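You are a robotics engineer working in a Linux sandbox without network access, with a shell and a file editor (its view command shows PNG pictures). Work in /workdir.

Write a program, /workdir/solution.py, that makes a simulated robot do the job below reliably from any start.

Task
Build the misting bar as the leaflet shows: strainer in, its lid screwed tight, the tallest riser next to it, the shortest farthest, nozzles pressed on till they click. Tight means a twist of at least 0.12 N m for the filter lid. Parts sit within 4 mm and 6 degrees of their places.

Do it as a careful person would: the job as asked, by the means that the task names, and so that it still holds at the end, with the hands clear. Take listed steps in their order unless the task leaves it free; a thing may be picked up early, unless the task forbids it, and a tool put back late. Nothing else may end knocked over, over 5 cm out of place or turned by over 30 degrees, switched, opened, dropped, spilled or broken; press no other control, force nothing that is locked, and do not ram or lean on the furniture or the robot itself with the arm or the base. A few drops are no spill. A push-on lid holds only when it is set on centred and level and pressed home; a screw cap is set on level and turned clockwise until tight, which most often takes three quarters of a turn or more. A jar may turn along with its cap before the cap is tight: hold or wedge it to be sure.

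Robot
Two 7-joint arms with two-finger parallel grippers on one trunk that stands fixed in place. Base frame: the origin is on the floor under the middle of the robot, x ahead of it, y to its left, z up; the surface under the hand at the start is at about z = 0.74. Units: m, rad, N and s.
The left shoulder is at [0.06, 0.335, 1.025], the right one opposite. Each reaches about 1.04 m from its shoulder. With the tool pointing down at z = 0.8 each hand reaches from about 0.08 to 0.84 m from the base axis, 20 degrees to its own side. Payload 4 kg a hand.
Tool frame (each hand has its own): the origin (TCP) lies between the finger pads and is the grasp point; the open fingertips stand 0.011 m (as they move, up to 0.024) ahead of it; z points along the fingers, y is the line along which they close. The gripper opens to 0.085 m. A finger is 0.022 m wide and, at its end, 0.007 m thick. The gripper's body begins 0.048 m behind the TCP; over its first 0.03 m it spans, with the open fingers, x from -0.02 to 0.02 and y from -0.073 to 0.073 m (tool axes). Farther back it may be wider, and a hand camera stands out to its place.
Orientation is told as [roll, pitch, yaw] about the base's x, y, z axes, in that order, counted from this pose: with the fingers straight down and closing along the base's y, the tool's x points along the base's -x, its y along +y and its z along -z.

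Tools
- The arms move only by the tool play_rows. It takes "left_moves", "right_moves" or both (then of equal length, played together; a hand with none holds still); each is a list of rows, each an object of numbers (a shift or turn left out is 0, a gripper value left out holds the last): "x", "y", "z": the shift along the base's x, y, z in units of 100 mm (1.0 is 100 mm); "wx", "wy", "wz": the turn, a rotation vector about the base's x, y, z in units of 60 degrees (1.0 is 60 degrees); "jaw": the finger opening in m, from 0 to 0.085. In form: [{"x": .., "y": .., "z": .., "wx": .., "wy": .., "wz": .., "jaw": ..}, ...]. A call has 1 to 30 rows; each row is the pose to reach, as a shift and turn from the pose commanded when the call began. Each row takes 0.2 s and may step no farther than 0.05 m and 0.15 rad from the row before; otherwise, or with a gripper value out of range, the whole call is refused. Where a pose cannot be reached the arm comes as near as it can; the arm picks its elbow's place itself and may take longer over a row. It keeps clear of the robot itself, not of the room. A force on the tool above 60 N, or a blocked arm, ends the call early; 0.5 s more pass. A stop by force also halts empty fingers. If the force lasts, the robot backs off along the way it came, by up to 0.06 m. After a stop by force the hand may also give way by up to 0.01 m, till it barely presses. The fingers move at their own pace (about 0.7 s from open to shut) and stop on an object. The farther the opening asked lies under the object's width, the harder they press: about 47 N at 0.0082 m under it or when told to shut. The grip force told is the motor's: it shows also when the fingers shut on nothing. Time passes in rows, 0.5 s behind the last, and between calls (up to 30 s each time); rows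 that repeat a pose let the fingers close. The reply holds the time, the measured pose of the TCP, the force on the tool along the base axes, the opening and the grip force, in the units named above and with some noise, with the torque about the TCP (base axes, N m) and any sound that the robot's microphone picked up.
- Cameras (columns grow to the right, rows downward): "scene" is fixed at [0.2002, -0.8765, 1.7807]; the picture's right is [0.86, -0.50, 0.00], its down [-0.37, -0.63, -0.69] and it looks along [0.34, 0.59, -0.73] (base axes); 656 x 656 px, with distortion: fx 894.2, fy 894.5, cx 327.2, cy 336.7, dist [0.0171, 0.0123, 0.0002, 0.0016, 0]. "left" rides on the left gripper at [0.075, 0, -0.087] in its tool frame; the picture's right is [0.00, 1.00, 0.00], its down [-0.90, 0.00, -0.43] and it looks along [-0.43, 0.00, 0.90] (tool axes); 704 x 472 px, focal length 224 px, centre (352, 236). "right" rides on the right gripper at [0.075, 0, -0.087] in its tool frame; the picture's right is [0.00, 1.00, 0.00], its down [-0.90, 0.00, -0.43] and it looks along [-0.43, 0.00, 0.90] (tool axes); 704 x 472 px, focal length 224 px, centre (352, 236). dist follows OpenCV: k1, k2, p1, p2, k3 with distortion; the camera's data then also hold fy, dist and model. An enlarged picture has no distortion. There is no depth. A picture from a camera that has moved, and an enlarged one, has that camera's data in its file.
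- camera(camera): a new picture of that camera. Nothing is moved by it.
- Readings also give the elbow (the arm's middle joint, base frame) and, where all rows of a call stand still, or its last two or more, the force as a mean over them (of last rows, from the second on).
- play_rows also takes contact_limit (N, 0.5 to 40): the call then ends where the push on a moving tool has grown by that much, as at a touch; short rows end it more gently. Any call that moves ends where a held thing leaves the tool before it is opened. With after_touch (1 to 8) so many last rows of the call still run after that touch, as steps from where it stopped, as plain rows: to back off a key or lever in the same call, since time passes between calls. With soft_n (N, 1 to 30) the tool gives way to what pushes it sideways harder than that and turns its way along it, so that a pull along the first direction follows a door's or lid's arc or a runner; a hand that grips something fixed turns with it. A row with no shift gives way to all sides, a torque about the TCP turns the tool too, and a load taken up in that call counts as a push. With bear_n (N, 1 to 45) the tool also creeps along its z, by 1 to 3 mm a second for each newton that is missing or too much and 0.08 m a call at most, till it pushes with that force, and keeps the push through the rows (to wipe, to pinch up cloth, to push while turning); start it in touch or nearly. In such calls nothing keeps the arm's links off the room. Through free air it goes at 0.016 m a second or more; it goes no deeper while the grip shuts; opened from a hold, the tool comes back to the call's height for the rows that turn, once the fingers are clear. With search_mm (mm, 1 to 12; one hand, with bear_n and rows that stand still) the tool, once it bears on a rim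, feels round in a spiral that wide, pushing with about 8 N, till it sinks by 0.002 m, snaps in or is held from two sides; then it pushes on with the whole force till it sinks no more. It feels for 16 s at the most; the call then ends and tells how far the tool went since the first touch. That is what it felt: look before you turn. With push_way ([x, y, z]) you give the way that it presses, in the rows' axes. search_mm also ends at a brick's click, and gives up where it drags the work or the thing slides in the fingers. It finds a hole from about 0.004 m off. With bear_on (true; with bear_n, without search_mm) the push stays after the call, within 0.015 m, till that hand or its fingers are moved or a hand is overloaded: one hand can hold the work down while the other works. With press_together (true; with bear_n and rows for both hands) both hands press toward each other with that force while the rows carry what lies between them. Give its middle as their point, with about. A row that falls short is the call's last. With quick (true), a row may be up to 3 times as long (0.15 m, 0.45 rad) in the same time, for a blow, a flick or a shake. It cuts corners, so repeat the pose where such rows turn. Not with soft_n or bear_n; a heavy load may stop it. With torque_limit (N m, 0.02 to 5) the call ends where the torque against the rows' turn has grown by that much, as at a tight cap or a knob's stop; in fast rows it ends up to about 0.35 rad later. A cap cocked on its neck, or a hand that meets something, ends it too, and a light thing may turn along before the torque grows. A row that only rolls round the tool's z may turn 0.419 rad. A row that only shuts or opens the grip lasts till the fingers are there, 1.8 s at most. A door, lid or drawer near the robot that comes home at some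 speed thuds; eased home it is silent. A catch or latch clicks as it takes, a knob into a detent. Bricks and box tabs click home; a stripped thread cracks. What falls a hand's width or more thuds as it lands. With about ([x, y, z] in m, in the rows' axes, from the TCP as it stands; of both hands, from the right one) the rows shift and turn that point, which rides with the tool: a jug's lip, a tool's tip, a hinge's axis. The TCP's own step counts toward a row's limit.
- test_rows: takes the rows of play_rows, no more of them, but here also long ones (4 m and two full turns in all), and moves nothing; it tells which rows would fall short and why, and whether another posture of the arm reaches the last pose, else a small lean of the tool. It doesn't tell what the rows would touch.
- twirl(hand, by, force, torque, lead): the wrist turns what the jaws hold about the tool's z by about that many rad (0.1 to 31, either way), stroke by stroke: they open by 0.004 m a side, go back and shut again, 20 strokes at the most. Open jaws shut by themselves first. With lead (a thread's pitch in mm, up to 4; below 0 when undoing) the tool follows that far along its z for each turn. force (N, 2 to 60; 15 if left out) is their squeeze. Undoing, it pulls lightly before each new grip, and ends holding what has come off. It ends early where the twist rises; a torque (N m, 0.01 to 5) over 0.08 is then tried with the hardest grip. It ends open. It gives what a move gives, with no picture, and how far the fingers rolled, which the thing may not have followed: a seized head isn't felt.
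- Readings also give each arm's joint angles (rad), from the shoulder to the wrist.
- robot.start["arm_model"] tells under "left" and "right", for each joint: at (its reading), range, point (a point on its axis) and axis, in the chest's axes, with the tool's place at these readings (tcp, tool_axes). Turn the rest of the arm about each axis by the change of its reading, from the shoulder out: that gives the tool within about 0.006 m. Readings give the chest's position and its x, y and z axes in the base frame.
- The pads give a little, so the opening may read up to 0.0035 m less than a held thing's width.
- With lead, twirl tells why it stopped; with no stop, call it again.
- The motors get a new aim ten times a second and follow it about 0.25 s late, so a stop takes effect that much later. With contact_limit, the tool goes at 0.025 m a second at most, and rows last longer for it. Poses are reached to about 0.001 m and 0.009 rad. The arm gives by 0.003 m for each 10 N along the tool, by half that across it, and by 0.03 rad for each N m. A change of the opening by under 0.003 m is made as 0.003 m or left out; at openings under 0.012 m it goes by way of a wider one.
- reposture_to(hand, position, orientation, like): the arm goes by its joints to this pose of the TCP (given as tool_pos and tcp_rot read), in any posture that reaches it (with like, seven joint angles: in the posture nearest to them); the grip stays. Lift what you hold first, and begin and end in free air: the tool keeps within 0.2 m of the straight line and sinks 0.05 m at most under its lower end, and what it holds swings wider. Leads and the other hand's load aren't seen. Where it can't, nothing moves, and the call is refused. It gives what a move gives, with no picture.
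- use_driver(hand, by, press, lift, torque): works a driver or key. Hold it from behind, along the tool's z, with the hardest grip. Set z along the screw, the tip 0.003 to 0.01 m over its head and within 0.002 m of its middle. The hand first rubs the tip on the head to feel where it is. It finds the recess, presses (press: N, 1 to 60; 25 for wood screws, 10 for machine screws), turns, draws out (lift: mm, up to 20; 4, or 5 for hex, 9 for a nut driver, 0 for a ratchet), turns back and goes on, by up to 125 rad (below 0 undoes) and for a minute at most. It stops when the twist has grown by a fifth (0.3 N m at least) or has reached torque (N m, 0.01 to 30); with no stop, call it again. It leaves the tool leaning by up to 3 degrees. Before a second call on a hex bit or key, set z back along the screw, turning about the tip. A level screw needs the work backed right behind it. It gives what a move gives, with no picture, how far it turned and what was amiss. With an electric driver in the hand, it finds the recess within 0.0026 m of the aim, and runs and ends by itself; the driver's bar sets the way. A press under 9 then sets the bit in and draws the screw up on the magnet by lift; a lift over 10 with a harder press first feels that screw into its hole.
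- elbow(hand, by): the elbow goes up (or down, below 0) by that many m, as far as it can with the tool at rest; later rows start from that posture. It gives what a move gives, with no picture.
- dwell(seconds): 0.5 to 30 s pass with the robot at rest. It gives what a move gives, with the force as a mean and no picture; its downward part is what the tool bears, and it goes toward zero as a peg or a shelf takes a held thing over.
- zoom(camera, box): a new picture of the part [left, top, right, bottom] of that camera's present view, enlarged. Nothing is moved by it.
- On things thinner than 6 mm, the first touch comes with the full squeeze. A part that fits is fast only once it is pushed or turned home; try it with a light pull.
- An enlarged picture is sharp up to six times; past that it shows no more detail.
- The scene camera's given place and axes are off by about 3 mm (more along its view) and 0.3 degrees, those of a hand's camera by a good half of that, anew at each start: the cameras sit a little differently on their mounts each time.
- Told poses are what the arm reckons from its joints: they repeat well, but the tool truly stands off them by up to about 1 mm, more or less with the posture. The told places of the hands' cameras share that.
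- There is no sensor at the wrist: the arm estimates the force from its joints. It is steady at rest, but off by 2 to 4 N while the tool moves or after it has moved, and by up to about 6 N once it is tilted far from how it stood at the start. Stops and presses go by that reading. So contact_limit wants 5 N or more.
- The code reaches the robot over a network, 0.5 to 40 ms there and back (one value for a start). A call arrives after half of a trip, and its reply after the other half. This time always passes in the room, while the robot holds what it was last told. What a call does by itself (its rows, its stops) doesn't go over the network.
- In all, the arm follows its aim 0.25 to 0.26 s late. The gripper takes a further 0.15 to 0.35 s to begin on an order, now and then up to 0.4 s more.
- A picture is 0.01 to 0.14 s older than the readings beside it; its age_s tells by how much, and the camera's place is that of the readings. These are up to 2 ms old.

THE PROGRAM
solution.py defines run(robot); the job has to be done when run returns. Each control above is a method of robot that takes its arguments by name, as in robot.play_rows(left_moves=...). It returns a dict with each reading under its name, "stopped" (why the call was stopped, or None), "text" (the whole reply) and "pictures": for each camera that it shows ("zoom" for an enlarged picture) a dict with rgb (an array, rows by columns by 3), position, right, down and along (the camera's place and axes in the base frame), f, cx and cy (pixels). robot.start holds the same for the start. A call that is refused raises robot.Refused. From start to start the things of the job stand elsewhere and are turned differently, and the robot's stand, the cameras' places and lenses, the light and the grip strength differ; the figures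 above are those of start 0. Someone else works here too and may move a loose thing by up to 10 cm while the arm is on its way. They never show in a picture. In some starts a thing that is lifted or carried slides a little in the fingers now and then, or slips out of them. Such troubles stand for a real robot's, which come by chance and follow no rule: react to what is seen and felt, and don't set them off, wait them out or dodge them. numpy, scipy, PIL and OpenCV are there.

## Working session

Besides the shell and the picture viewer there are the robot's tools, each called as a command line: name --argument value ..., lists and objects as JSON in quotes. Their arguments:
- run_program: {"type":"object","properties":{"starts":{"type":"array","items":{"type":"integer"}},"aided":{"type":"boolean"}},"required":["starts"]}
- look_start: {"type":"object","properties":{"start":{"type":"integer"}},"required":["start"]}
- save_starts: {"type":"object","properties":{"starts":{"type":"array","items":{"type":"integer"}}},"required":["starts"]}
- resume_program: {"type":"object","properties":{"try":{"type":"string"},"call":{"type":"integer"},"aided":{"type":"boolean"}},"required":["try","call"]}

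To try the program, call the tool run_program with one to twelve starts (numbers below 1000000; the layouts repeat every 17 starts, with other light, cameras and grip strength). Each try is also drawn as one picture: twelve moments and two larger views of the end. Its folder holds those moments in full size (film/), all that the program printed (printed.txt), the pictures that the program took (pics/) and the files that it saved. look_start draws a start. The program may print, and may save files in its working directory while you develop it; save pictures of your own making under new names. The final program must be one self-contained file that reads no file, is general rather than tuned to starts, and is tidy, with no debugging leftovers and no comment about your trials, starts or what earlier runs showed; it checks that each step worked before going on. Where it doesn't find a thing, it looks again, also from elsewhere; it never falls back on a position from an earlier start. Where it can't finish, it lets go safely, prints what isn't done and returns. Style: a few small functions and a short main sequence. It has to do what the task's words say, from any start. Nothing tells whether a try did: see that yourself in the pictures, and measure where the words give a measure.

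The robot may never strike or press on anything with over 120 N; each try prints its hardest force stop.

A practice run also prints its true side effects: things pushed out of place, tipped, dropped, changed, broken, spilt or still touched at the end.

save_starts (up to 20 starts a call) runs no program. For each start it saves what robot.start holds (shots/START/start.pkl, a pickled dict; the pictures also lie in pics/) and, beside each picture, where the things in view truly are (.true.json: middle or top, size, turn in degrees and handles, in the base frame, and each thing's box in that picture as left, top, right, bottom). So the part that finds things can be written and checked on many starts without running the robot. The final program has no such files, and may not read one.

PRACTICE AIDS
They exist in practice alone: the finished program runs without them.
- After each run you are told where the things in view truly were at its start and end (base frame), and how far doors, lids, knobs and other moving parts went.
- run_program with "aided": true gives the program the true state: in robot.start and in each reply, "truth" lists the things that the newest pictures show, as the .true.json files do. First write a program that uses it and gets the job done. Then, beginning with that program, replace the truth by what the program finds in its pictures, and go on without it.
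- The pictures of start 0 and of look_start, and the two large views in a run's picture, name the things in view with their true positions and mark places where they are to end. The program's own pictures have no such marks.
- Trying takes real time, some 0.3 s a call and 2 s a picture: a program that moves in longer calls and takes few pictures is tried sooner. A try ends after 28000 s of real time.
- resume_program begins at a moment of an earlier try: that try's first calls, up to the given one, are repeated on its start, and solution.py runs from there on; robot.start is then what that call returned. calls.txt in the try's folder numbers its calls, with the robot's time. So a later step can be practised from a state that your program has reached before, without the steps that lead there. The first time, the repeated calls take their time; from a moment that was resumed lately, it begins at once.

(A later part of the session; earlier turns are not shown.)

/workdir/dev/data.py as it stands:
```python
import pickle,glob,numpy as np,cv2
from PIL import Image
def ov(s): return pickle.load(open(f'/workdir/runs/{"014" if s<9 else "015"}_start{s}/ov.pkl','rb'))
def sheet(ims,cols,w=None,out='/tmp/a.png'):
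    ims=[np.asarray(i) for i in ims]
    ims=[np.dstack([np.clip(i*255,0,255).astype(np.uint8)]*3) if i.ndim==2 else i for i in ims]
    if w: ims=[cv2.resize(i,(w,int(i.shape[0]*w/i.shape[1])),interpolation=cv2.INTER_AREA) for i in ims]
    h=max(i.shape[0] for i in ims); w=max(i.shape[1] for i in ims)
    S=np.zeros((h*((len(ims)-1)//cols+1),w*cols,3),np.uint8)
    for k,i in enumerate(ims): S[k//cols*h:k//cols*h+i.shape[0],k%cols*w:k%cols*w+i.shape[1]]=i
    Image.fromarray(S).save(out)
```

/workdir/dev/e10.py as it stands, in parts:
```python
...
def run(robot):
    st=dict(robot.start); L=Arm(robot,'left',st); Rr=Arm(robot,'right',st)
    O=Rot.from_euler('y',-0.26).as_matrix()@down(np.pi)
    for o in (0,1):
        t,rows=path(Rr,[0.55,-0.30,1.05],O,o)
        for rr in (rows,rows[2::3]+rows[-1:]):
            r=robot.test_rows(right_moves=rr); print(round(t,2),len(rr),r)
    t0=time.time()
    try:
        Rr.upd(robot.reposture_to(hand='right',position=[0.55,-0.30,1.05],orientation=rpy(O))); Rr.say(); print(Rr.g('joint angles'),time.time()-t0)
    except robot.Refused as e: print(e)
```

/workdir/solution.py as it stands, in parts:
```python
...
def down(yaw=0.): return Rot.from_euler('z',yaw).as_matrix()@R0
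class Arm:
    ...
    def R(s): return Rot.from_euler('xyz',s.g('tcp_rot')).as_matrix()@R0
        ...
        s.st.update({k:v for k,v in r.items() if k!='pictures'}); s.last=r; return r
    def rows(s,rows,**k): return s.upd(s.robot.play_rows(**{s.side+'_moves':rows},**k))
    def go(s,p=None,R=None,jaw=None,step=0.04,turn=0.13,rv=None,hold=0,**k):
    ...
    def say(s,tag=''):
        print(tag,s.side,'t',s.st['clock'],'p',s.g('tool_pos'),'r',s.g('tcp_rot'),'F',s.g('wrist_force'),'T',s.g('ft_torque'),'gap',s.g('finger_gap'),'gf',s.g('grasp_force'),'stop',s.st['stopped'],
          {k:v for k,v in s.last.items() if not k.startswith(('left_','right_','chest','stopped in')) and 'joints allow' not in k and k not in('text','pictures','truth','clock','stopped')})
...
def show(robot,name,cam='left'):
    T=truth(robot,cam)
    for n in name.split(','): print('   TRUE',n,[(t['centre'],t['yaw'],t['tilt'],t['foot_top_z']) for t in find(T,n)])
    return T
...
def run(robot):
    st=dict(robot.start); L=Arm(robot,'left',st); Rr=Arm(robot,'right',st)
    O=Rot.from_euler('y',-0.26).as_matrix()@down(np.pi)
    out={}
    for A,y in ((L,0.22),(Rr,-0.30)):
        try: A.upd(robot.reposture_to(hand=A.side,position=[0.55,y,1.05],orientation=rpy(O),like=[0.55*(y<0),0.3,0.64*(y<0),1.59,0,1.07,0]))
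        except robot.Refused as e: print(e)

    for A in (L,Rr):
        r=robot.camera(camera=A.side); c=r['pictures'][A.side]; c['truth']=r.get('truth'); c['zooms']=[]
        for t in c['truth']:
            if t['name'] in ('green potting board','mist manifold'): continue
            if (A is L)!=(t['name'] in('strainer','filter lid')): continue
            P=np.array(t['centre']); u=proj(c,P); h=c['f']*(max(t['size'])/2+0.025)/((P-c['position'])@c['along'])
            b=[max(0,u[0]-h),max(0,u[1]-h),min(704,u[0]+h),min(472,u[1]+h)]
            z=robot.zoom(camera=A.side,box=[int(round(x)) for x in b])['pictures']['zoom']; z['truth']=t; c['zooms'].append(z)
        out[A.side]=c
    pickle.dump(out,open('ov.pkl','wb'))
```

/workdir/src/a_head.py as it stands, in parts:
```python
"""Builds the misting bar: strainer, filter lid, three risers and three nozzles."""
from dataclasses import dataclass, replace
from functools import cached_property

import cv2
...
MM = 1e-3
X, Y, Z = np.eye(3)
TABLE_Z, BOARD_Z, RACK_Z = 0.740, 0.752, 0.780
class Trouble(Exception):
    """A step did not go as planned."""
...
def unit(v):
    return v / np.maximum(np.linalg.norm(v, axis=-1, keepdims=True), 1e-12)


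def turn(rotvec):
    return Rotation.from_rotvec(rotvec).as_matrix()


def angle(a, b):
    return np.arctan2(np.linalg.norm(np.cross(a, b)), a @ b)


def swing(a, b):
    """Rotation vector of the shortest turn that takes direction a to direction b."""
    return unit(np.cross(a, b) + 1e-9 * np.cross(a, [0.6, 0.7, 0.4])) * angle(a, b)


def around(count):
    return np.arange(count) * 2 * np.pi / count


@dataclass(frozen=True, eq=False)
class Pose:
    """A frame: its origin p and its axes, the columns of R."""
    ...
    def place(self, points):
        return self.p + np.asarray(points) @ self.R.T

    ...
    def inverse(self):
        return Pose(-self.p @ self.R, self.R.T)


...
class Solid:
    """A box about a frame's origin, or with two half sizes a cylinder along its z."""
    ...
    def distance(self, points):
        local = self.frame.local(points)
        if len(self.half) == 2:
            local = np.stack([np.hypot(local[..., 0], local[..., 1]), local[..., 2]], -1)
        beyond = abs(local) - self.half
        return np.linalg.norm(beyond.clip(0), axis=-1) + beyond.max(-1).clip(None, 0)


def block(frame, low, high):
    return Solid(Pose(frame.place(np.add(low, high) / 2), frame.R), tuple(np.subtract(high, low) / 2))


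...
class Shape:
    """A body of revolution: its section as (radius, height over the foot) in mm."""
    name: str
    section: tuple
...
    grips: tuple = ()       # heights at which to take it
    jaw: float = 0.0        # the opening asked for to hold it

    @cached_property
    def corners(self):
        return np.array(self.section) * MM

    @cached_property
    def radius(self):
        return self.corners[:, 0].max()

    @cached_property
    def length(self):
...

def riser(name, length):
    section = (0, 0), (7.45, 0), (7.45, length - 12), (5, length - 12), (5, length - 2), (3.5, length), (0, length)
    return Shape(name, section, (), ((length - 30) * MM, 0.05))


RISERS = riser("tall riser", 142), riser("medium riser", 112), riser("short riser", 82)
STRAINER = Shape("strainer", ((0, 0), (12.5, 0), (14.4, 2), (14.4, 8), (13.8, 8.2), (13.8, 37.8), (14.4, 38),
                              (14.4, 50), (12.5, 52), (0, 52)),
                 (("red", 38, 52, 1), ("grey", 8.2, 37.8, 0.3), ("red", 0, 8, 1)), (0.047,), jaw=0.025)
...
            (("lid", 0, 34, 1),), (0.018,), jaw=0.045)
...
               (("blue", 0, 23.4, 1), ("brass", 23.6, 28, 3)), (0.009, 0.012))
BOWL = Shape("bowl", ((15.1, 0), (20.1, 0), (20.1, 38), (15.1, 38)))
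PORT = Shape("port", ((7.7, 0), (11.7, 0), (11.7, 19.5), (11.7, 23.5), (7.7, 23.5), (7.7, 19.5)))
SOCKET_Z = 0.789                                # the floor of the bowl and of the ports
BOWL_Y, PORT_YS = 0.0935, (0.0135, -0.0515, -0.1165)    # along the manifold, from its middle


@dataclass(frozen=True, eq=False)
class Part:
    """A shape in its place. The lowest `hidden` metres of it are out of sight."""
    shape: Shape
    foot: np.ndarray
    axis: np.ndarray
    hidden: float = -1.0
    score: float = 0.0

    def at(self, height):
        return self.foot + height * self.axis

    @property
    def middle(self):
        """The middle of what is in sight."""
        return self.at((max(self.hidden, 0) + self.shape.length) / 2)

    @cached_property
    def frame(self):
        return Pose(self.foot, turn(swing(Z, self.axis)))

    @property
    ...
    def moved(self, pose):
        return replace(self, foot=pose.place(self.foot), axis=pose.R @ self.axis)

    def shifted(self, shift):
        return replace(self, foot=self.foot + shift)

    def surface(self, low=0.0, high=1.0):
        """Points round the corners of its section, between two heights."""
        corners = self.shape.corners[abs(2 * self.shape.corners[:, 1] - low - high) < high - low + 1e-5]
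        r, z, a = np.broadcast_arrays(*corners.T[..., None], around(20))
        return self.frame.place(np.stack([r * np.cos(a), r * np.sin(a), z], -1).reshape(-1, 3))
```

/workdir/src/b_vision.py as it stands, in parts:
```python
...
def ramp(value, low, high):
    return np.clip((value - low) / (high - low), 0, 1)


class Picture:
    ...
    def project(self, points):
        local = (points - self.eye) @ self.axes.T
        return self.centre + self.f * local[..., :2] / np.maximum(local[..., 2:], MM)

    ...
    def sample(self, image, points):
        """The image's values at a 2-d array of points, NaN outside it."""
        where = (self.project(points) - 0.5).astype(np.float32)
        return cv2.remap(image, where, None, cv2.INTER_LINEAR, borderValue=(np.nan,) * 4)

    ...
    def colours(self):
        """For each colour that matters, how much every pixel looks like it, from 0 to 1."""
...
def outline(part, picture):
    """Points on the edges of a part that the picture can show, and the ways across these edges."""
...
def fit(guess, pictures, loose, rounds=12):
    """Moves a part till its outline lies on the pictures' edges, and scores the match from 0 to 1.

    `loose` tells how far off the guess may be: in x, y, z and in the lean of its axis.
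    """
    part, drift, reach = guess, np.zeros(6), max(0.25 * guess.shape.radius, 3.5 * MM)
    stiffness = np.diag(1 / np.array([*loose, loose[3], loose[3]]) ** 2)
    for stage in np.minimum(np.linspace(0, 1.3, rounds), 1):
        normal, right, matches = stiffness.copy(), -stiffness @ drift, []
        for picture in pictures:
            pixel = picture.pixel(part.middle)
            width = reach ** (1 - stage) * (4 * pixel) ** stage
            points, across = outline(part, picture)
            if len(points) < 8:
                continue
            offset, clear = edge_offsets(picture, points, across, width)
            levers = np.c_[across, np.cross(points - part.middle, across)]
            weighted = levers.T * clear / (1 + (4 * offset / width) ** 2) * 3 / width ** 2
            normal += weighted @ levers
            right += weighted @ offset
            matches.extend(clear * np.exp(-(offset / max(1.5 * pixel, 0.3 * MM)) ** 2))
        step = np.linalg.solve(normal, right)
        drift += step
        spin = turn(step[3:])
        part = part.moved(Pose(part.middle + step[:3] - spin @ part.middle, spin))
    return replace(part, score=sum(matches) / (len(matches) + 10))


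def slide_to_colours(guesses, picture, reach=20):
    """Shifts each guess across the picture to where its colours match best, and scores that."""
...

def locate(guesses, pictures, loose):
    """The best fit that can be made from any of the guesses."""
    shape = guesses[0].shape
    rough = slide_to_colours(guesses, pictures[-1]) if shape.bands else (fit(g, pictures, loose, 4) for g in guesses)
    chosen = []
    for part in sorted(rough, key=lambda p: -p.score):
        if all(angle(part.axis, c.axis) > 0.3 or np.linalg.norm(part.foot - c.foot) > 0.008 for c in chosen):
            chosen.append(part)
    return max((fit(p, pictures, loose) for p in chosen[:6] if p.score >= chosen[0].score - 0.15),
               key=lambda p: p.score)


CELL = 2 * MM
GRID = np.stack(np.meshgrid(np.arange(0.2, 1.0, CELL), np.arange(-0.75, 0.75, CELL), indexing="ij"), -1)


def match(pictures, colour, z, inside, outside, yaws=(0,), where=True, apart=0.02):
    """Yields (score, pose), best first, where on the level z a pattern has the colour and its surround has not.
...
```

```bash
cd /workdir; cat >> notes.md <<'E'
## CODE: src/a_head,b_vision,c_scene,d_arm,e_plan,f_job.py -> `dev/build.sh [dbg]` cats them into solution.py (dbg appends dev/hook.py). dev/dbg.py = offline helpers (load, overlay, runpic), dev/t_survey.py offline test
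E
python3 - <<'E'
s=open('src/a_head.py').read()
s=s.replace('''from dataclasses import dataclass, replace
from functools import cached_property
''','''import heapq
from dataclasses import dataclass, replace
from functools import cache, cached_property
from itertools import islice, product, takewhile
''')
a=s.index('def riser(name'); b=s.index('@dataclass(frozen=True, eq=False)\nclass Part')
s=s[:a]+'''def riser(name, length):
    section = (0, 0), (7.45, 0), (7.45, length - 12), (5, length - 12), (5, length - 2), (3.5, length), (0, length)
    return Shape(name, section, crown=0.03, grips=((length - 30) * MM, 0.05))


RISERS = riser("tall riser", 142), riser("medium riser", 112), riser("short riser", 82)
STRAINER = Shape("strainer", ((0, 0), (12.5, 0), (14.4, 2), (14.4, 8), (13.8, 8.2), (13.8, 37.8), (14.4, 38),
                              (14.4, 50), (12.5, 52), (0, 52)), crown=0.012, grips=(0.047,), jaw=0.025,
                 bands=(("red", 38, 52, 1), ("grey", 8.2, 37.8, 0.3), ("red", 0, 8, 1)))
LID = Shape("filter lid", ((0, 20), (21, 20), (21, 0), (25.3, 0), (25.2, 33.6), (0, 33.6)),
            grips=(0.018,), jaw=0.045, bands=(("lid", 0, 34, 1),))
NOZZLE = Shape("nozzle", ((0, 12), (5.3, 12), (5.3, 0), (10.4, 0), (10.4, 18), (6, 23.4), (4, 23.6), (4, 28), (0, 28)),
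               grips=(0.009, 0.012), bands=(("blue", 0, 23.4, 1), ("brass", 23.6, 28, 3)))
BOWL = Shape("bowl", ((15.1, 0), (20.1, 0), (20.1, 38), (15.1, 38)), crown=0.002)
PORT = Shape("port", ((7.7, 0), (11.7, 0), (11.7, 19.5), (11.7, 23.5), (7.7, 23.5)), crown=0.0045)


@dataclass(frozen=True, eq=False)
class Seat:
    """The place of one part in the finished bar."""
    name: str
    shape: Shape
    host: Shape         # what the part goes into or onto; its foot is at SOCKET_Z
    y: float            # along the manifold, from its middle
    rim: float          # the part starts to go in this high over the host's foot
    depth: float        # and then goes this far
    force: float        # under at most this push


SOCKET_Z, BOWL_Y, PORT_YS = 0.789, 0.0935, (0.0135, -0.0515, -0.1165)
STRAINER_SEAT = Seat("strainer in the bowl", STRAINER, BOWL, BOWL_Y, BOWL.length, BOWL.length, 0)
LID_SEAT = Seat("lid on the bowl", LID, STRAINER, BOWL_Y, BOWL.length, 0.007, 0)
RISER_SEATS = [Seat(f"{r.name} in its port", r, PORT, y, PORT.length, PORT.length, 12) for r, y in zip(RISERS, PORT_YS)]
NOZZLE_SEATS = [Seat(f"nozzle on the {r.name}", NOZZLE, r, y, r.length, 0.012, 48) for r, y in zip(RISERS, PORT_YS)]


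'''+s[b:]
a=s.index("    bands: tuple = ()"); b=s.index("    @cached_property\n    def corners")
s=s[:a]+'''    crown: float = 1.0      # how much of its top shows when it stands in a socket
    grips: tuple = ()       # heights at which to take it
    jaw: float = 0.0        # the opening asked for to hold it
    bands: tuple = ()       # (colour, from height, to height in mm, weight), the most telling one first

'''+s[b:]
s=s.replace('''    @property
    def solid(self):''','''    @cached_property
    def solid(self):''')
s=s.replace('''    def surface(self, low=0.0, high=1.0):''','''    def turned(self, rotation, pivot):
        return self.moved(Pose(pivot - rotation @ pivot, rotation))

    def surface(self, low=0.0, high=1.0):''')
open('src/a_head.py','w').write(s)

s=open('src/b_vision.py').read()
s=s.replace('''        spin = turn(step[3:])
        part = part.moved(Pose(part.middle + step[:3] - spin @ part.middle, spin))
''','''        part = part.turned(turn(step[3:]), part.middle).shifted(step[:3])
''')
a=s.index("def locate("); b=s.index("CELL = ")
s=s[:a]+'''def locate(guesses, pictures, loose):
    """The best fit that can be made from the guesses. The first is the likeliest and wins a close contest."""
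    if guesses[0].shape.bands:
        rough = list(slide_to_colours(guesses, pictures[-1]))
    else:
        rough = [fit(guess, pictures, loose, rounds=4) for guess in guesses]
    chosen, least = rough[:1], max(part.score for part in rough) - 0.15
    for part in sorted(rough, key=lambda p: -p.score):
        if part.score > least and all(angle(part.axis, other.axis) > 0.2 or
                                      np.linalg.norm(part.foot - other.foot) > 2 * MM for other in chosen):
            chosen.append(part)
    fits = [fit(part, pictures, loose) for part in chosen[:7]]
    return max(fits, key=lambda part: part.score + 0.05 * (part is fits[0]))


'''+s[b:]
s=s.replace('''        if part.score > least and all(angle(part.axis, other.axis) > 0.2 or
                                      np.linalg.norm(part.foot - other.foot) > 2 * MM for other in chosen):''','''        if part.score > least and all(angle(part.axis, other.axis) > 0.3 or
                                      np.linalg.norm(part.foot - other.foot) > 3 * MM for other in chosen):''')
open('src/b_vision.py','w').write(s)
E
cat > src/c_scene.py <<'E'
# ---------------------------------------------------------------- the bench

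FOUND = 0.45                                # a fit that scores less has not found its part
UPRIGHT = (0.02, 0.02, 2 * MM, 0.005)       # how loosely a guess is held, see fit
RESTING = (0.02, 0.02, 5 * MM, 0.3)
FREE = (0.02, 0.02, 0.02, 0.2)
AXES = [turn(a * Z) @ turn(tilt * Y) @ Z for tilt in np.linspace(0, np.pi, 9)
        for a in around(max(1, round(24 * np.sin(tilt))))]
YAWS = np.radians(np.arange(-20, 21))


def yaw_of(pose):
    return np.arctan2(pose.R[1, 0], pose.R[0, 0])


def grid_in(frame):
    """The cells of GRID as x and y in a level frame."""
    return np.moveaxis((GRID - frame.p[:2]) @ frame.R[:2, :2], -1, 0)


def nudged(part):
    return [part.shifted(4 * MM * (i * X + j * Y)) for i, j in product((0, -1, 1), repeat=2)]


def socketed(shape, foot):
    return Part(shape, foot, Z, hidden=shape.length - shape.crown)


class Bench:
    """What is known about the things on the table."""

    def __init__(self, pictures):
        score, self.board = next(match(pictures, "board", BOARD_Z, [(0, 0, 0.128, 0.328)], [(0, 0, 0.15, 0.35)], YAWS))
        if score < 0.4:
            raise Trouble("the board is not in sight")
        x, y = grid_in(self.board)
        self.on_board = (abs(x) < 0.1) & (abs(y) < 0.3)
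        _, self.rack = max((next(match([picture], "light", RACK_Z, [(0, 0, 0.095, 0.02)], [(0, 0, 0.103, 0.028)],
                                       [yaw_of(self.board)], self.on_board)) for picture in pictures),
                           key=lambda found: found[0])
        _, self.leaflet = next(match(pictures, "light", TABLE_Z, [(0.005, 0, 0.005, 0.21)], [(0, 0, 0.01, 0.225)],
                                     YAWS, (abs(x - 0.2) < 0.07) & (abs(y) < 0.25)))
        x, y = grid_in(self.leaflet)
        self.off_leaflet = (x < 0.005) | (abs(y) > 0.21 + x)
        self.manifold = self.board
        self.find_manifold(pictures)
        self.manifold = max((self.manifold, self.manifold @ Pose(0 * Z, turn(np.pi * Z))), key=lambda way: sum(
            np.nansum(p.sample(p.colours["brass"], way.place(np.linspace([[0, 0.125, 0.02]], [[0, 0.15, 0.02]]))))
            for p in pictures))
        self.loose, self.built, self.failed_grasps = [], {}, []

    def find_manifold(self, pictures):
        """Finds the two bright strips of the manifold's plate."""
        strips, surround = ([(side * x, 0, u, v) for side in (-1, 1)]
                            for x, u, v in ((0.035, 0.01, 0.1515), (0.045, 0.02, 0.165)))
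        score, plate = next(match(pictures, "light", BOARD_Z + 2 * MM, strips, surround,
                                  yaw_of(self.manifold) + 1.5 * YAWS, self.on_board))
        if score > 0.35:
            self.manifold = plate

    def socket(self, y):
        return self.manifold.place([0, y, SOCKET_Z - self.manifold.p[2]])

    def host(self, seat):
        return socketed(seat.host, self.socket(seat.y))

    def seated(self, seat):
        return Part(seat.shape, self.socket(seat.y) + (seat.rim - self.built.get(seat, seat.depth)) * Z, Z)

    def solids(self, without=()):
        """Everything that a hand can run into."""
        leaning = self.leaflet @ Pose(0 * Z, turn(0.45 * Y))
        fixed = [block(self.board, (-0.7, -1.5, -0.2), (0.7, 1.5, TABLE_Z - BOARD_Z)),
                 block(self.board, (-0.129, -0.329, -0.1), (0.129, 0.329, 0)),
                 block(self.rack, (-0.095, -0.02, -0.1), (0.095, 0.02, 0)),
                 block(leaning, (0, -0.213, -0.05), (0.2, 0.213, 0.3)),
                 block(self.manifold, (-0.045, -0.152, -0.1), (0.045, 0.152, 0.001)),
                 block(self.manifold, (-0.018, -0.152, -0.1), (0.018, 0.152, 0.038)),
                 Solid(Pose(self.socket(BOWL_Y), self.manifold.R), (0.025, 0.023))]
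        parts = [socketed(BOWL, self.socket(BOWL_Y))] + [socketed(PORT, self.socket(y)) for y in PORT_YS]
        parts += [self.seated(seat) for seat in self.built] + self.loose
        return fixed + [part.solid for part in parts if part not in without]

    def floor(self, points):
        """The height of what loose parts lie on at these points."""
        return np.where((abs(self.board.local(points)[..., :2]) < [0.126, 0.326]).all(-1), BOARD_Z, TABLE_Z)

    def settle(self, part, eye):
        """Puts a part level and on the floor, where that is within the doubt of one look."""
        for axis in (Z, unit(part.axis * [1, 1, 0])):
            if angle(part.axis, axis) < 0.1:
                part = part.turned(turn(swing(part.axis, axis)), part.middle)
        sight, points = part.middle - eye, part.surface()
        gap = (points[:, 2] - self.floor(points)).min()
        return part.shifted(sight * gap / -sight[2]) if gap < 0.035 * -sight[2] else part

    def resting(self, shape, eye, spot, axis):
        """A guess: the part rests on the floor with this axis, its telling colour in line with the spot."""
        part, sight = Part(shape, spot - np.mean(shape.bands[0][1:3]) * MM * axis, axis), spot - eye
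        for _ in range(2):
            part = part.shifted(sight * (part.surface()[:, 2].min() - self.floor(part.middle)) / -sight[2])
        return part

    def look_at(self, arm, shape, spot):
        """Works out how a coloured part lies whose telling colour shows at the spot."""
        guesses = [self.resting(shape, arm.eye, spot, axis) for axis in AXES]
        return self.settle(locate(guesses, [arm.zoom(guesses)], RESTING), arm.eye)

    def look_again(self, arm, part):
        """Finds a loose part anew, near where it was."""
        if part.shape.bands:
            return self.look_at(arm, part.shape, part.at(np.mean(part.shape.bands[0][1:3]) * MM))
        found = locate(nudged(part), [arm.zoom([part])], UPRIGHT if part.hidden > 0 else RESTING)
        return found if part.hidden > 0 else self.settle(found, arm.eye)

    def find_coloured(self, arm, picture, shape):
        size = 0.9 * shape.radius
        spots = match([picture], shape.bands[0][0], 0.77, [(0, 0, size, size)], [(0, 0, 2 * size, 2 * size)],
                      where=self.off_leaflet, apart=2 * size)
        built = [self.seated(seat).solid for seat in self.built if seat.shape is shape]
        for _, spot in takewhile(lambda found: found[0] > 0.25, islice(spots, 8)):
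            if clearance(np.linspace(spot.p, picture.eye, 100), built) > 4 * MM:
                yield self.look_at(arm, shape, spot.p)

    def find_racked(self, arm, shapes):
        for x in (-0.06, 0, 0.06):
            guesses = [socketed(shape, self.rack.place([x, 0, -0.024])) for shape in shapes]
            picture = arm.zoom(guesses)
            yield max((locate(nudged(guess), [picture], UPRIGHT) for guess in guesses), key=lambda part: part.score)

    def find_fallen(self, arm, picture, shape):
        half = shape.length / 2
        spots = match([picture], "grey", 0.754, [(0, 0, half, 0.007)], [(0, 0, half + 0.01, 0.016)],
                      around(72)[:36], self.off_leaflet, apart=0.03)
        for _, spot in takewhile(lambda found: found[0] > 0.2, islice(spots, 4)):
            sight = spot.p - picture.eye
            middle = spot.p + sight * (spot.p[2] - self.floor(spot.p) - shape.radius) / -sight[2]
            guesses = [Part(shape, middle + (slide - half) * axis, axis)
                       for slide in (0, 0.005, -0.005, 0.01, -0.01) for axis in (spot.R[:, 0], -spot.R[:, 0])]
            yield self.settle(locate(guesses, [arm.zoom(guesses)], RESTING), picture.eye)

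    def survey(self, arm, wanted):
        """Finds the manifold and the loose parts in the arm's present view. `wanted` lists the shapes to expect."""
        picture, self.loose = arm.look(), []
        self.find_manifold([picture])
        risers = [shape for shape in RISERS if shape in wanted]
        if risers:
            self.note(self.find_racked(arm, risers), wanted)
        for shape in dict.fromkeys(wanted):
            if shape.bands:
                self.note(self.find_coloured(arm, picture, shape), wanted)
            elif shape is wanted[0] and not self.having(shape):
                self.note(self.find_fallen(arm, picture, shape), wanted)

    def note(self, parts, wanted):
        for part in sorted(parts, key=lambda p: -p.score):
            if (part.score > FOUND and len(self.having(part.shape)) < wanted.count(part.shape)
                    and clearance(part.middle, [other.solid for other in self.loose]) > 0):
                self.loose.append(part)

    def having(self, shape):
        return [part for part in self.loose if part.shape is shape]


E
python3 - <<'E'
s=open('/workdir/src/a_head.py').read()
s=s.replace('''@dataclass(frozen=True, eq=False)
class Shape:''','''def clearance(points, solids):
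    return min((solid.distance(points).min() for solid in solids), default=np.inf)


@dataclass(frozen=True, eq=False)
class Shape:''')
open('/workdir/src/a_head.py','w').write(s)
E
cat > src/d_arm.py <<'E'
# ---------------------------------------------------------------- the arms

DOWNWARD = np.diag([-1.0, 1.0, -1.0])           # the tool's axes at roll, pitch and yaw 0
OVERVIEW = turn(-0.26 * Y) @ turn(np.pi * Z) @ DOWNWARD     # the camera looks straight down
EASY_JOINTS = [0.3, 0.3, 0.3, 1.55, 0, 1.07, 0]


def fingertip(gap):
    """How far ahead of the TCP the fingertips stand at this opening."""
    return np.sqrt(0.057 ** 2 - (gap / 2 - 0.0055) ** 2) - 0.0327


@cache
def hand_points(gap_mm):
    """Points on the hand, its camera and the wrist, in the tool frame."""
    h, t = gap_mm / 2, fingertip(gap_mm * MM) / MM
    boxes = [((-11, h, t - 37), (11, h + 7, t), 4), ((-7.5, h + 7, t - 40), (7.5, h + 13, t - 6), 5),
             ((-13.5, h, t - 55), (13.5, h + 30, t - 40), 8), ((-18, h, t - 72), (18, min(h + 42, 73), t - 55), 10),
             ((-20, 0, -95), (20, 73, -48), 11), ((-62, 0, -122), (-35, 15, -80), 11),
             ((60, 0, -115), (100, 16, -80), 11), ((38, 0, -162), (80, 47, -136), 14),
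             ((-38, 0, -340), (38, 38, -95), 14)]
    points = np.array([point for low, high, step in boxes
                       for point in product(*(np.linspace(a, b, int((b - a) / step) + 2) for a, b in zip(low, high)))
                       if point[0] in (low[0], high[0]) or point[1] == high[1] or point[2] in (low[2], high[2])])
    return np.vstack([points, points * [1, -1, 1]]) * MM


def glide(start, end, step=0.04, far_way=False):
    """Poses along a straight line, no farther apart than rows may be, the wrist rolling the near or the far way."""
    lean = swing(start.R[:, 2], end.R[:, 2])
    roll = Rotation.from_matrix((turn(lean) @ start.R).T @ end.R).as_rotvec()[2]
    roll -= far_way * np.copysign(2 * np.pi, roll)
    count = int(max(np.linalg.norm(end.p - start.p) / step, np.hypot(np.linalg.norm(lean), roll) / 0.12)) + 1
    return [Pose(start.p + u * (end.p - start.p), turn(u * lean) @ start.R @ turn(u * roll * Z))
            for u in np.arange(1, count + 1) / count]


def backed(pose, distance):
    return pose + -distance * pose.R[:, 2]


class Arm:
    def __init__(self, robot, side, readings):
        self.robot, self.side, self.readings = robot, side, readings
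        self.sign = 1 if side == "left" else -1
        self.shoulder = np.array([0.06, 0.335 * self.sign, 1.025])
        self.held = None        # the part in the hand, in the tool frame
        self.clicked = False
        picture = self.look()
        self.mount = self.pose.inverse() @ Pose(picture.eye, picture.axes.T)
        self.focal, self.size = picture.f, np.array(picture.rgb.shape[1::-1])

    def reading(self, name):
        return np.array(self.readings[f"{self.side}_{name}"])

    @property
    def pose(self):
        return Pose(self.reading("tool_pos"), Rotation.from_euler("xyz", self.reading("tcp_rot")).as_matrix() @ DOWNWARD)

    @property
    def eye(self):
        return self.pose.place(self.mount.p)

    @property
    def load(self):
        """The part in the hand, in the base frame."""
        return self.held and self.held.moved(self.pose)

    def look(self):
        return Picture(self.robot.camera(camera=self.side)["pictures"][self.side])

    def zoom(self, parts, past_load=False):
        """An enlarged picture round these parts."""
        points = np.vstack([part.surface(part.hidden) for part in parts])
        local = (self.pose @ self.mount).local(points)
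        depth = local[:, 2:].clip(0.02)
        where, margin = self.focal * local[:, :2] / depth + self.size / 2, self.focal * 0.012 / depth.mean()
        low, high = (where.min(0) - margin).clip(0, self.size), (where.max(0) + margin).clip(0, self.size)
        half = np.maximum((high - low) / 2, 40)
        middle = ((low + high) / 2).clip(half, self.size - half)
        box = np.round([*(middle - half), *(middle + half)]).astype(int).tolist()
        return Picture(self.robot.zoom(camera=self.side, box=box)["pictures"]["zoom"], past_load and self.load or None)

    def act(self, control, **arguments):
        """Runs a control that moves the robot, and returns why it stopped, if it did."""
        try:
            reply = getattr(self.robot, control)(**arguments)
        except self.robot.Refused as refusal:
            raise Trouble(f"{control} was refused: {refusal}") from refusal
        self.readings.update(reply)
        self.clicked |= any(sound in str(reply.get("heard")) for sound in ("snap", "click"))
        return reply["stopped"]

    def rows(self, path):
        """The path as rows from the present pose. Their turns run on past half a turn."""
        start, rows, last = self.pose, [], np.zeros(3)
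        for pose in path:
            rotvec = Rotation.from_matrix(pose.R @ start.R.T).as_rotvec()
            last = min(rotvec, rotvec - 2 * np.pi * unit(rotvec), key=lambda r: np.linalg.norm(r - last))
            values = np.r_[(pose.p - start.p) / 0.1, last / (np.pi / 3)].tolist()
            rows.append(dict(zip(("x", "y", "z", "wx", "wy", "wz"), values)))
        return {f"{self.side}_moves": rows}

    def can_follow(self, path):
        samples = [path[i] for i in np.linspace(0, len(path) - 1, min(len(path), 30)).round().astype(int)]
        try:
            return "fall short" not in self.robot.test_rows(**self.rows(samples))["text"]
        except self.robot.Refused:
            return False

    def follow(self, path):
        for first in range(0, len(path), 20):
            stopped = self.act("play_rows", **self.rows(path[first:first + 20]))
            if stopped:
                raise Trouble(f"the {self.side} arm stopped: {stopped}")
        if np.linalg.norm(self.pose.p - path[-1].p) > 0.01 or angle(self.pose.R[:, 2], path[-1].R[:, 2]) > 0.08:
            raise Trouble(f"the {self.side} arm fell short")

    def move(self, goal, step=0.03):
        self.follow(glide(self.pose, goal, step))

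    def feel(self, goal, step):
        """Moves toward the goal till it touches something, and returns how far short it is."""
        path = glide(self.pose, goal, max(step, np.linalg.norm(goal.p - self.pose.p) / 29))
        self.act("play_rows", **self.rows(path), contact_limit=8)
        return np.linalg.norm(goal.p - self.pose.p)

    def push_down(self, force, way, unloaded):
        """Steps down till something clicks, the push has reached the force or the way is used up."""
        for _ in range(round(way / (1.2 * MM))):
            if self.clicked or self.reading("wrist_force")[2] - unloaded >= force:
                break
            if self.act("play_rows", **self.rows([self.pose + -1.2 * MM * Z])):
                break

    def ease_off(self, unloaded):
        push = max(self.reading("wrist_force")[2] - unloaded, 0)
        self.act("play_rows", **self.rows([self.pose + 0.15 * MM * push * Z]))

    def set_jaw(self, opening):
        self.act("play_rows", **{f"{self.side}_moves": [{"jaw": float(min(opening, 0.085))}]})

    def holds(self):
        """Whether the fingers are stopped by something as wide as the part that they should hold."""
        return (self.held is not None and self.reading("grasp_force") > 5
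                and self.reading("finger_gap") > max(2 * self.held.shape.radius - 4 * MM, self.held.shape.jaw + MM))

    def strain(self, pose):
        """How awkward a pose is: near the end of the arm's reach, or with the wrist rolled far."""
        wrist = backed(pose, 0.31).p - self.shoulder
        reach, easy = np.linalg.norm(wrist), (unit(wrist * [1, 1, 0]) + Z) @ pose.R
        stretch = max(reach - 0.65, 0.42 - reach, 0) / 0.07
        return np.inf if reach > 0.733 else stretch ** 2 + (np.arctan2(easy[1], easy[0]) / 2.2) ** 4


E
cat > src/e_plan.py <<'E'
# ---------------------------------------------------------------- planning

BITE = 6 * MM       # the fingertips reach this far past the middle of a grip
STANDOFF = 0.06     # the hand waits this far back from a grip
HOVER = 0.035       # and holds a part this high over its seat
SLANTS = {0: 0, 12: 0.1, 25: 0.1, -25: 0.6, 75: 0.2, 83: 0.05, 90: 0, 97: 0.2, 105: 0.8}     # degrees: cost


@dataclass(frozen=True, eq=False)
class Grasp:
    part: Part
    pose: Pose
    opening: float


def best_first(options, full_cost):
    """Yields the options, given as (least cost, option), by that cost plus the one that is slow to work out."""
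    heap = [(cost, False, index, option) for index, (cost, option) in enumerate(options) if cost < np.inf]
    heapq.heapify(heap)
    while heap:
        cost, complete, index, option = heapq.heappop(heap)
        if complete:
            yield cost, option
        elif (more := full_cost(option)) < np.inf:
            heapq.heappush(heap, (cost + more, True, index, option))


def crowding(poses, gap, solids):
    """A cost for how close the hand comes to the solids in these poses; infinite if it would touch one."""
    points = np.vstack([pose.place(hand_points(round(gap / MM))) for pose in poses])
    gaps = np.array([solid.distance(points).min() for solid in solids])
    return np.inf if gaps.min() < 0.8 * MM else (2 * ramp(gaps, 0.007, 0) ** 2).sum()


def route(arm, goal, solids, then=()):
    """The lowest clear path to the goal, if the arm can follow it and then go on through the further poses."""
    start, points = arm.pose, hand_points(round(arm.reading("finger_gap") / MM))
    if arm.held:
        points = np.vstack([points, arm.held.surface(), np.linspace(arm.held.foot, arm.held.at(arm.held.shape.length))])
    room = min(0.02, clearance(start.place(points), solids) - MM, clearance(goal.place(points), solids) - MM)
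    for far_way in (False, True):
        for level in np.arange(min(start.p[2], goal.p[2]), 1.15, 0.025):
            over_start, over_goal = (pose + max(level - pose.p[2], 0) * Z for pose in (start, goal))
            across = glide(over_start, over_goal, 0.02, far_way)
            path = glide(start, over_start)[:-1] + [over_start] + across + glide(over_goal, goal)
            if all(clearance(pose.place(points), solids) >= room for pose in path[::-1]):
                if arm.can_follow(path + list(then)):
                    return path
                break
    return None


def first_route(arm, options, waypoints, solids):
    """The first of the ranked options whose waypoints the arm can get to, and the path to the first of these."""
    for _, option in islice(options, 16):
        goal, *then = waypoints(option)
        if path := route(arm, goal, solids, then):
            return option, path
    return None, None


def grip_pose(point, x, z, shape):
    bite = min(BITE, shape.radius - 2.5 * MM)
    return Pose(point + z * (bite - fingertip(2 * shape.radius)), np.c_[x, np.cross(z, x), z])


def side_grip(part, height, slant, roll):
    """A grip across the part. At slant 0 the fingers point down its axis, at 90 its top is on the camera's side."""
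    across, slant = part.frame.R @ turn(roll * Z) @ X, np.radians(slant)
    return grip_pose(part.at(height), np.sin(slant) * part.axis + np.cos(slant) * across,
                     np.sin(slant) * across - np.cos(slant) * part.axis, part.shape)


def upright_over(held, foot, heading):
    """The tool pose that holds the part upright with its foot here, the hand heading this way."""
    level = turn(swing(held.axis, Z))
    side = level[:, 1]
    rotation = turn((heading + np.pi / 2 - np.arctan2(-side[1], -side[0])) * Z) @ level
    return Pose(foot - rotation @ held.foot, rotation)


def seat_waypoints(held, seat, host, heading):
    """From a first look at the host, over it, and down into the seat."""
    over = upright_over(held, host.at(seat.rim) + HOVER * Z, heading)
    return [over + -0.08 * turn(heading * Z) @ X, over, over + (4 * MM - HOVER - seat.depth) * Z]


def rank_headings(arm, held, seat, bench, solids):
    waypoints = {heading: seat_waypoints(held, seat, bench.host(seat), heading) for heading in around(36)}
    return best_first(((max(map(arm.strain, poses)), heading) for heading, poses in waypoints.items()),
                      lambda heading: crowding(waypoints[heading], 2 * held.shape.radius + 0.01, solids))


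def seating_grips(arm, part, seat, bench):
    """Yields (cost, tool pose) for the grips from which the part can go straight to its seat."""
    solids = bench.solids(without=[part])
    level = np.arctan2(*(part.frame.R[2, 1::-1] * -1))
    for (rank, height), (slant, cost) in product(enumerate(part.shape.grips), SLANTS.items()):
        poses = [side_grip(part, height, slant, level + roll) for roll in around(60)]
        poses = [pose for pose in poses if pose.R[2, 2] < -0.6]
        if poses:
            placing, _ = next(rank_headings(arm, part.moved(poses[0].inverse()), seat, bench, solids), (np.inf, None))
            yield from ((cost + 0.3 * rank + placing, pose) for pose in poses)


def shifting_grips(part):
    """Yields (cost, tool pose) for grips that are good enough to put a part down elsewhere, on its side if need be."""
    for yaw, pitch, tilt in product(around(48), (0, 0.12, -0.12, 0.75, -0.75), (0, 0.1, -0.1)):
        x, y, z = (turn(yaw * Z) @ turn(pitch * Y) @ turn(tilt * X) @ DOWNWARD).T
        if z @ part.axis < 0.8:
            skew = abs(np.sin(2 * angle(y, part.axis)))
            yield 3 * skew + abs(pitch) + 2 * abs(tilt), grip_pose(part.middle, x, z, part.shape)


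def grasp_waypoints(grasp):
    return [backed(grasp.pose, STANDOFF), grasp.pose, grasp.pose + 0.035 * Z]


def plan_grasp(arm, bench, grips):
    """The best of the grips, given as {part: [(cost, tool pose)]}, that the arm can get to, and the path there."""
    options = []
    for part, poses in grips.items():
        for cost, pose in poses:
            width = 2 * abs(pose.local(part.surface())[:, 1]).max()
            cost += sum(2 for failed in bench.failed_grasps
                        if np.linalg.norm(failed.p - pose.p) < 0.015 and angle(failed.R[:, 0], pose.R[:, 0]) < 0.3)
            cost += max(map(arm.strain, grasp_waypoints(Grasp(part, pose, width))))
            options += [(cost + extra, Grasp(part, pose, width + play))
                        for play, extra in ((0.016, 0), (0.01, 0.3), (0.006, 0.8)) if width + play < 0.085]
    others = {part: bench.solids(without=[part]) for part in grips}
    ranked = best_first(options, lambda grasp: crowding([grasp.pose, backed(grasp.pose, 0.02), backed(grasp.pose, 0.04)],
                                                        grasp.opening, others[grasp.part])
                        + crowding([grasp.pose], 0.085, [grasp.part.solid]))
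    return first_route(arm, ranked, grasp_waypoints, bench.solids())


E
cat > src/f_job.py <<'E'
# ---------------------------------------------------------------- the job

VIEWS = [(0.55, 0.26), (0.58, 0.42), (0.6, 0.08), (0.38, 0.3)]      # x and y to the arm's own side
TRIES = 6
TORQUE = 0.3


class Job:
    def __init__(self, robot):
        readings = dict(robot.start)
        self.left, self.right = self.arms = Arm(robot, "left", readings), Arm(robot, "right", readings)
        self.bench = None
        self.todo = [STRAINER_SEAT, LID_SEAT, *RISER_SEATS, *NOZZLE_SEATS]

    def other(self, arm):
        return self.right if arm is self.left else self.left

    def go_high(self, arm, x, y):
        """Brings the hand to a place high over the table, its camera looking down."""
        goal = Pose(np.array([x, y * arm.sign, 1.05]), OVERVIEW)
        if np.linalg.norm(arm.pose.p - goal.p) < 0.005 and angle(arm.pose.R[:, 0], goal.R[:, 0]) < 0.03:
            return
        path = self.bench and route(arm, goal, self.bench.solids())
        if path:
            arm.follow(path)
        if not path or abs(arm.reading("joint angles") - EASY_JOINTS)[2:].max() > 1.5:
            if arm.pose.p[2] < 0.99:
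                arm.move(Pose(np.r_[arm.pose.p[:2] - 0.03 * X[:2], 1.0], arm.pose.R))
            arm.act("reposture_to", hand=arm.side, position=goal.p.tolist(), like=EASY_JOINTS,
                    orientation=Rotation.from_matrix(OVERVIEW @ DOWNWARD).as_euler("xyz").tolist())

    def park(self, arm):
        self.go_high(arm, 0.38, 0.42)

    def look_round(self):
        for arm in self.arms:
            self.go_high(arm, *VIEWS[0])
        self.bench = Bench([arm.look() for arm in self.arms])

    def search(self, seat):
        """Looks from one place after another till a part for the seat is found. Returns the arm that sees it."""
        wanted = [seat.shape] + [s.shape for s in self.todo if s is not seat and s not in self.bench.built]
        arms = self.arms if self.bench.socket(seat.y)[1] > self.bench.board.p[1] + 0.05 else self.arms[::-1]
        for view, arm in product(VIEWS, arms):
            self.park(self.other(arm))
            self.go_high(arm, *view)
            arm.set_jaw(0.085)
            self.bench.survey(arm, wanted)
            if self.bench.having(seat.shape):
                return arm
        raise Trouble(f"no {seat.shape.name} is in sight")

    def take(self, arm, grasp, path):
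        """Goes to the grasp, looks again, and lifts the part. Returns False if the part lies otherwise than planned."""
        self.park(self.other(arm))
        arm.follow(path)
        arm.set_jaw(grasp.opening)
        planned, part = grasp.part, self.bench.look_again(arm, grasp.part)
        if part.score < FOUND:
            raise Trouble(f"the {part.shape.name} is no longer where it was")
        self.bench.loose[self.bench.loose.index(planned)] = part
        rotation = turn(swing(planned.axis, part.axis))
        pose = Pose(part.middle + rotation @ (grasp.pose.p - planned.middle), rotation @ grasp.pose.R)
        waypoints = grasp_waypoints(replace(grasp, pose=pose))
        if (np.linalg.norm(part.middle - planned.middle) > 0.009 or angle(part.axis, planned.axis) > 0.12
                or not arm.can_follow(waypoints)):
            return False
        arm.move(backed(pose, 0.045))
        if arm.feel(pose, 4 * MM) < 3 * MM:
            arm.set_jaw(part.shape.jaw)
            arm.held = part.moved(arm.pose.inverse())
        if not arm.holds():
            arm.held = None
            self.bench.failed_grasps.append(pose)
            arm.set_jaw(grasp.opening)
            arm.move(waypoints[0])
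            raise Trouble(f"the fingers missed the {part.shape.name}")
        self.bench.loose.remove(part)
        arm.move(arm.pose + 0.035 * Z, 0.008)
        return True

    def fetch(self, seat):
        """Returns the arm that holds a part for the seat. A part that lies awkwardly is first put down in the open."""
        seer = self.search(seat)
        for _ in range(TRIES):
            for direct, arm in product((True, False), (seer, self.other(seer))):
                grasp, path = plan_grasp(arm, self.bench, {
                    part: list(seating_grips(arm, part, seat, self.bench) if direct else shifting_grips(part))
                    for part in self.bench.having(seat.shape)})
                if grasp:
                    break
            else:
                raise Trouble(f"no hand can get at the {seat.shape.name}")
            if self.take(arm, grasp, path):
                if direct:
                    return arm
                self.set_down(arm)
                seer = self.search(seat)
        raise Trouble(f"the {seat.shape.name} could not be taken")

    def set_down(self, arm):
        """Puts what the hand holds on the table in front of the board, standing or lying, and lets go."""
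        held, solids, gap = arm.held, self.bench.solids(), arm.reading("finger_gap") + 0.014
        up = held.axis if held.axis[2] < -0.7 and held.shape not in RISERS else unit(held.axis * held.axis[2] - Z)
        options = []
        for y, yaw in product((0.26, 0.2, 0.32, 0.14), around(24)):
            spot = np.array([self.bench.board.p[0] - 0.16 - held.shape.length / 2, y * arm.sign, TABLE_Z])
            rotation = turn(yaw * Z) @ turn(swing(up, Z))
            pose = Pose(spot - rotation @ held.middle * [1, 1, 0] - (held.surface() @ up).min() * Z, rotation)
            near = clearance(spot, [part.solid for part in self.bench.loose]) < 0.05 + held.shape.length / 2
            options.append((arm.strain(pose) + 5 * near, pose))
        pose, path = first_route(arm, best_first(options, lambda pose: crowding([pose + 4 * MM * Z], gap, solids)),
                                 lambda pose: [pose + 0.04 * Z, pose], solids)
        if not path:
            raise Trouble(f"there is no way to put the {held.shape.name} down")
        arm.follow(path)
        arm.feel(pose, 2 * MM)
        self.let_go(arm)

    def let_go(self, arm):
        arm.set_jaw(arm.reading("finger_gap") + 0.011)
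        arm.held = None
        arm.move(backed(arm.pose, 0.05), 0.01)

    def measure_held(self, arm):
        """Finds how the part really sits between the fingers."""
        if not arm.holds():
            raise Trouble(f"the {arm.held.shape.name} has slipped out")
        pose, load = arm.pose, replace(arm.load, hidden=-1.0)
        pivot = pose.place([0, 0, 0.012])
        slides = (0,) if load.shape.bands else (0, -4 * MM, 4 * MM, -8 * MM, 8 * MM, -12 * MM)
        step = min(0.15, 5 * MM / np.linalg.norm(load.foot - pivot))
        guesses = [load.shifted(slide * load.axis).turned(turn(k * step * pose.R[:, 1]), pivot)
                   for slide in slides for k in (0, 1, -1, 2, -2, 3, -3, 4, -4)]
        found = locate(guesses, [arm.zoom(guesses)], FREE)
        if found.score < FOUND - 0.1:
            raise Trouble(f"the {load.shape.name} cannot be made out in the hand")
        held = found.moved(pose.inverse())
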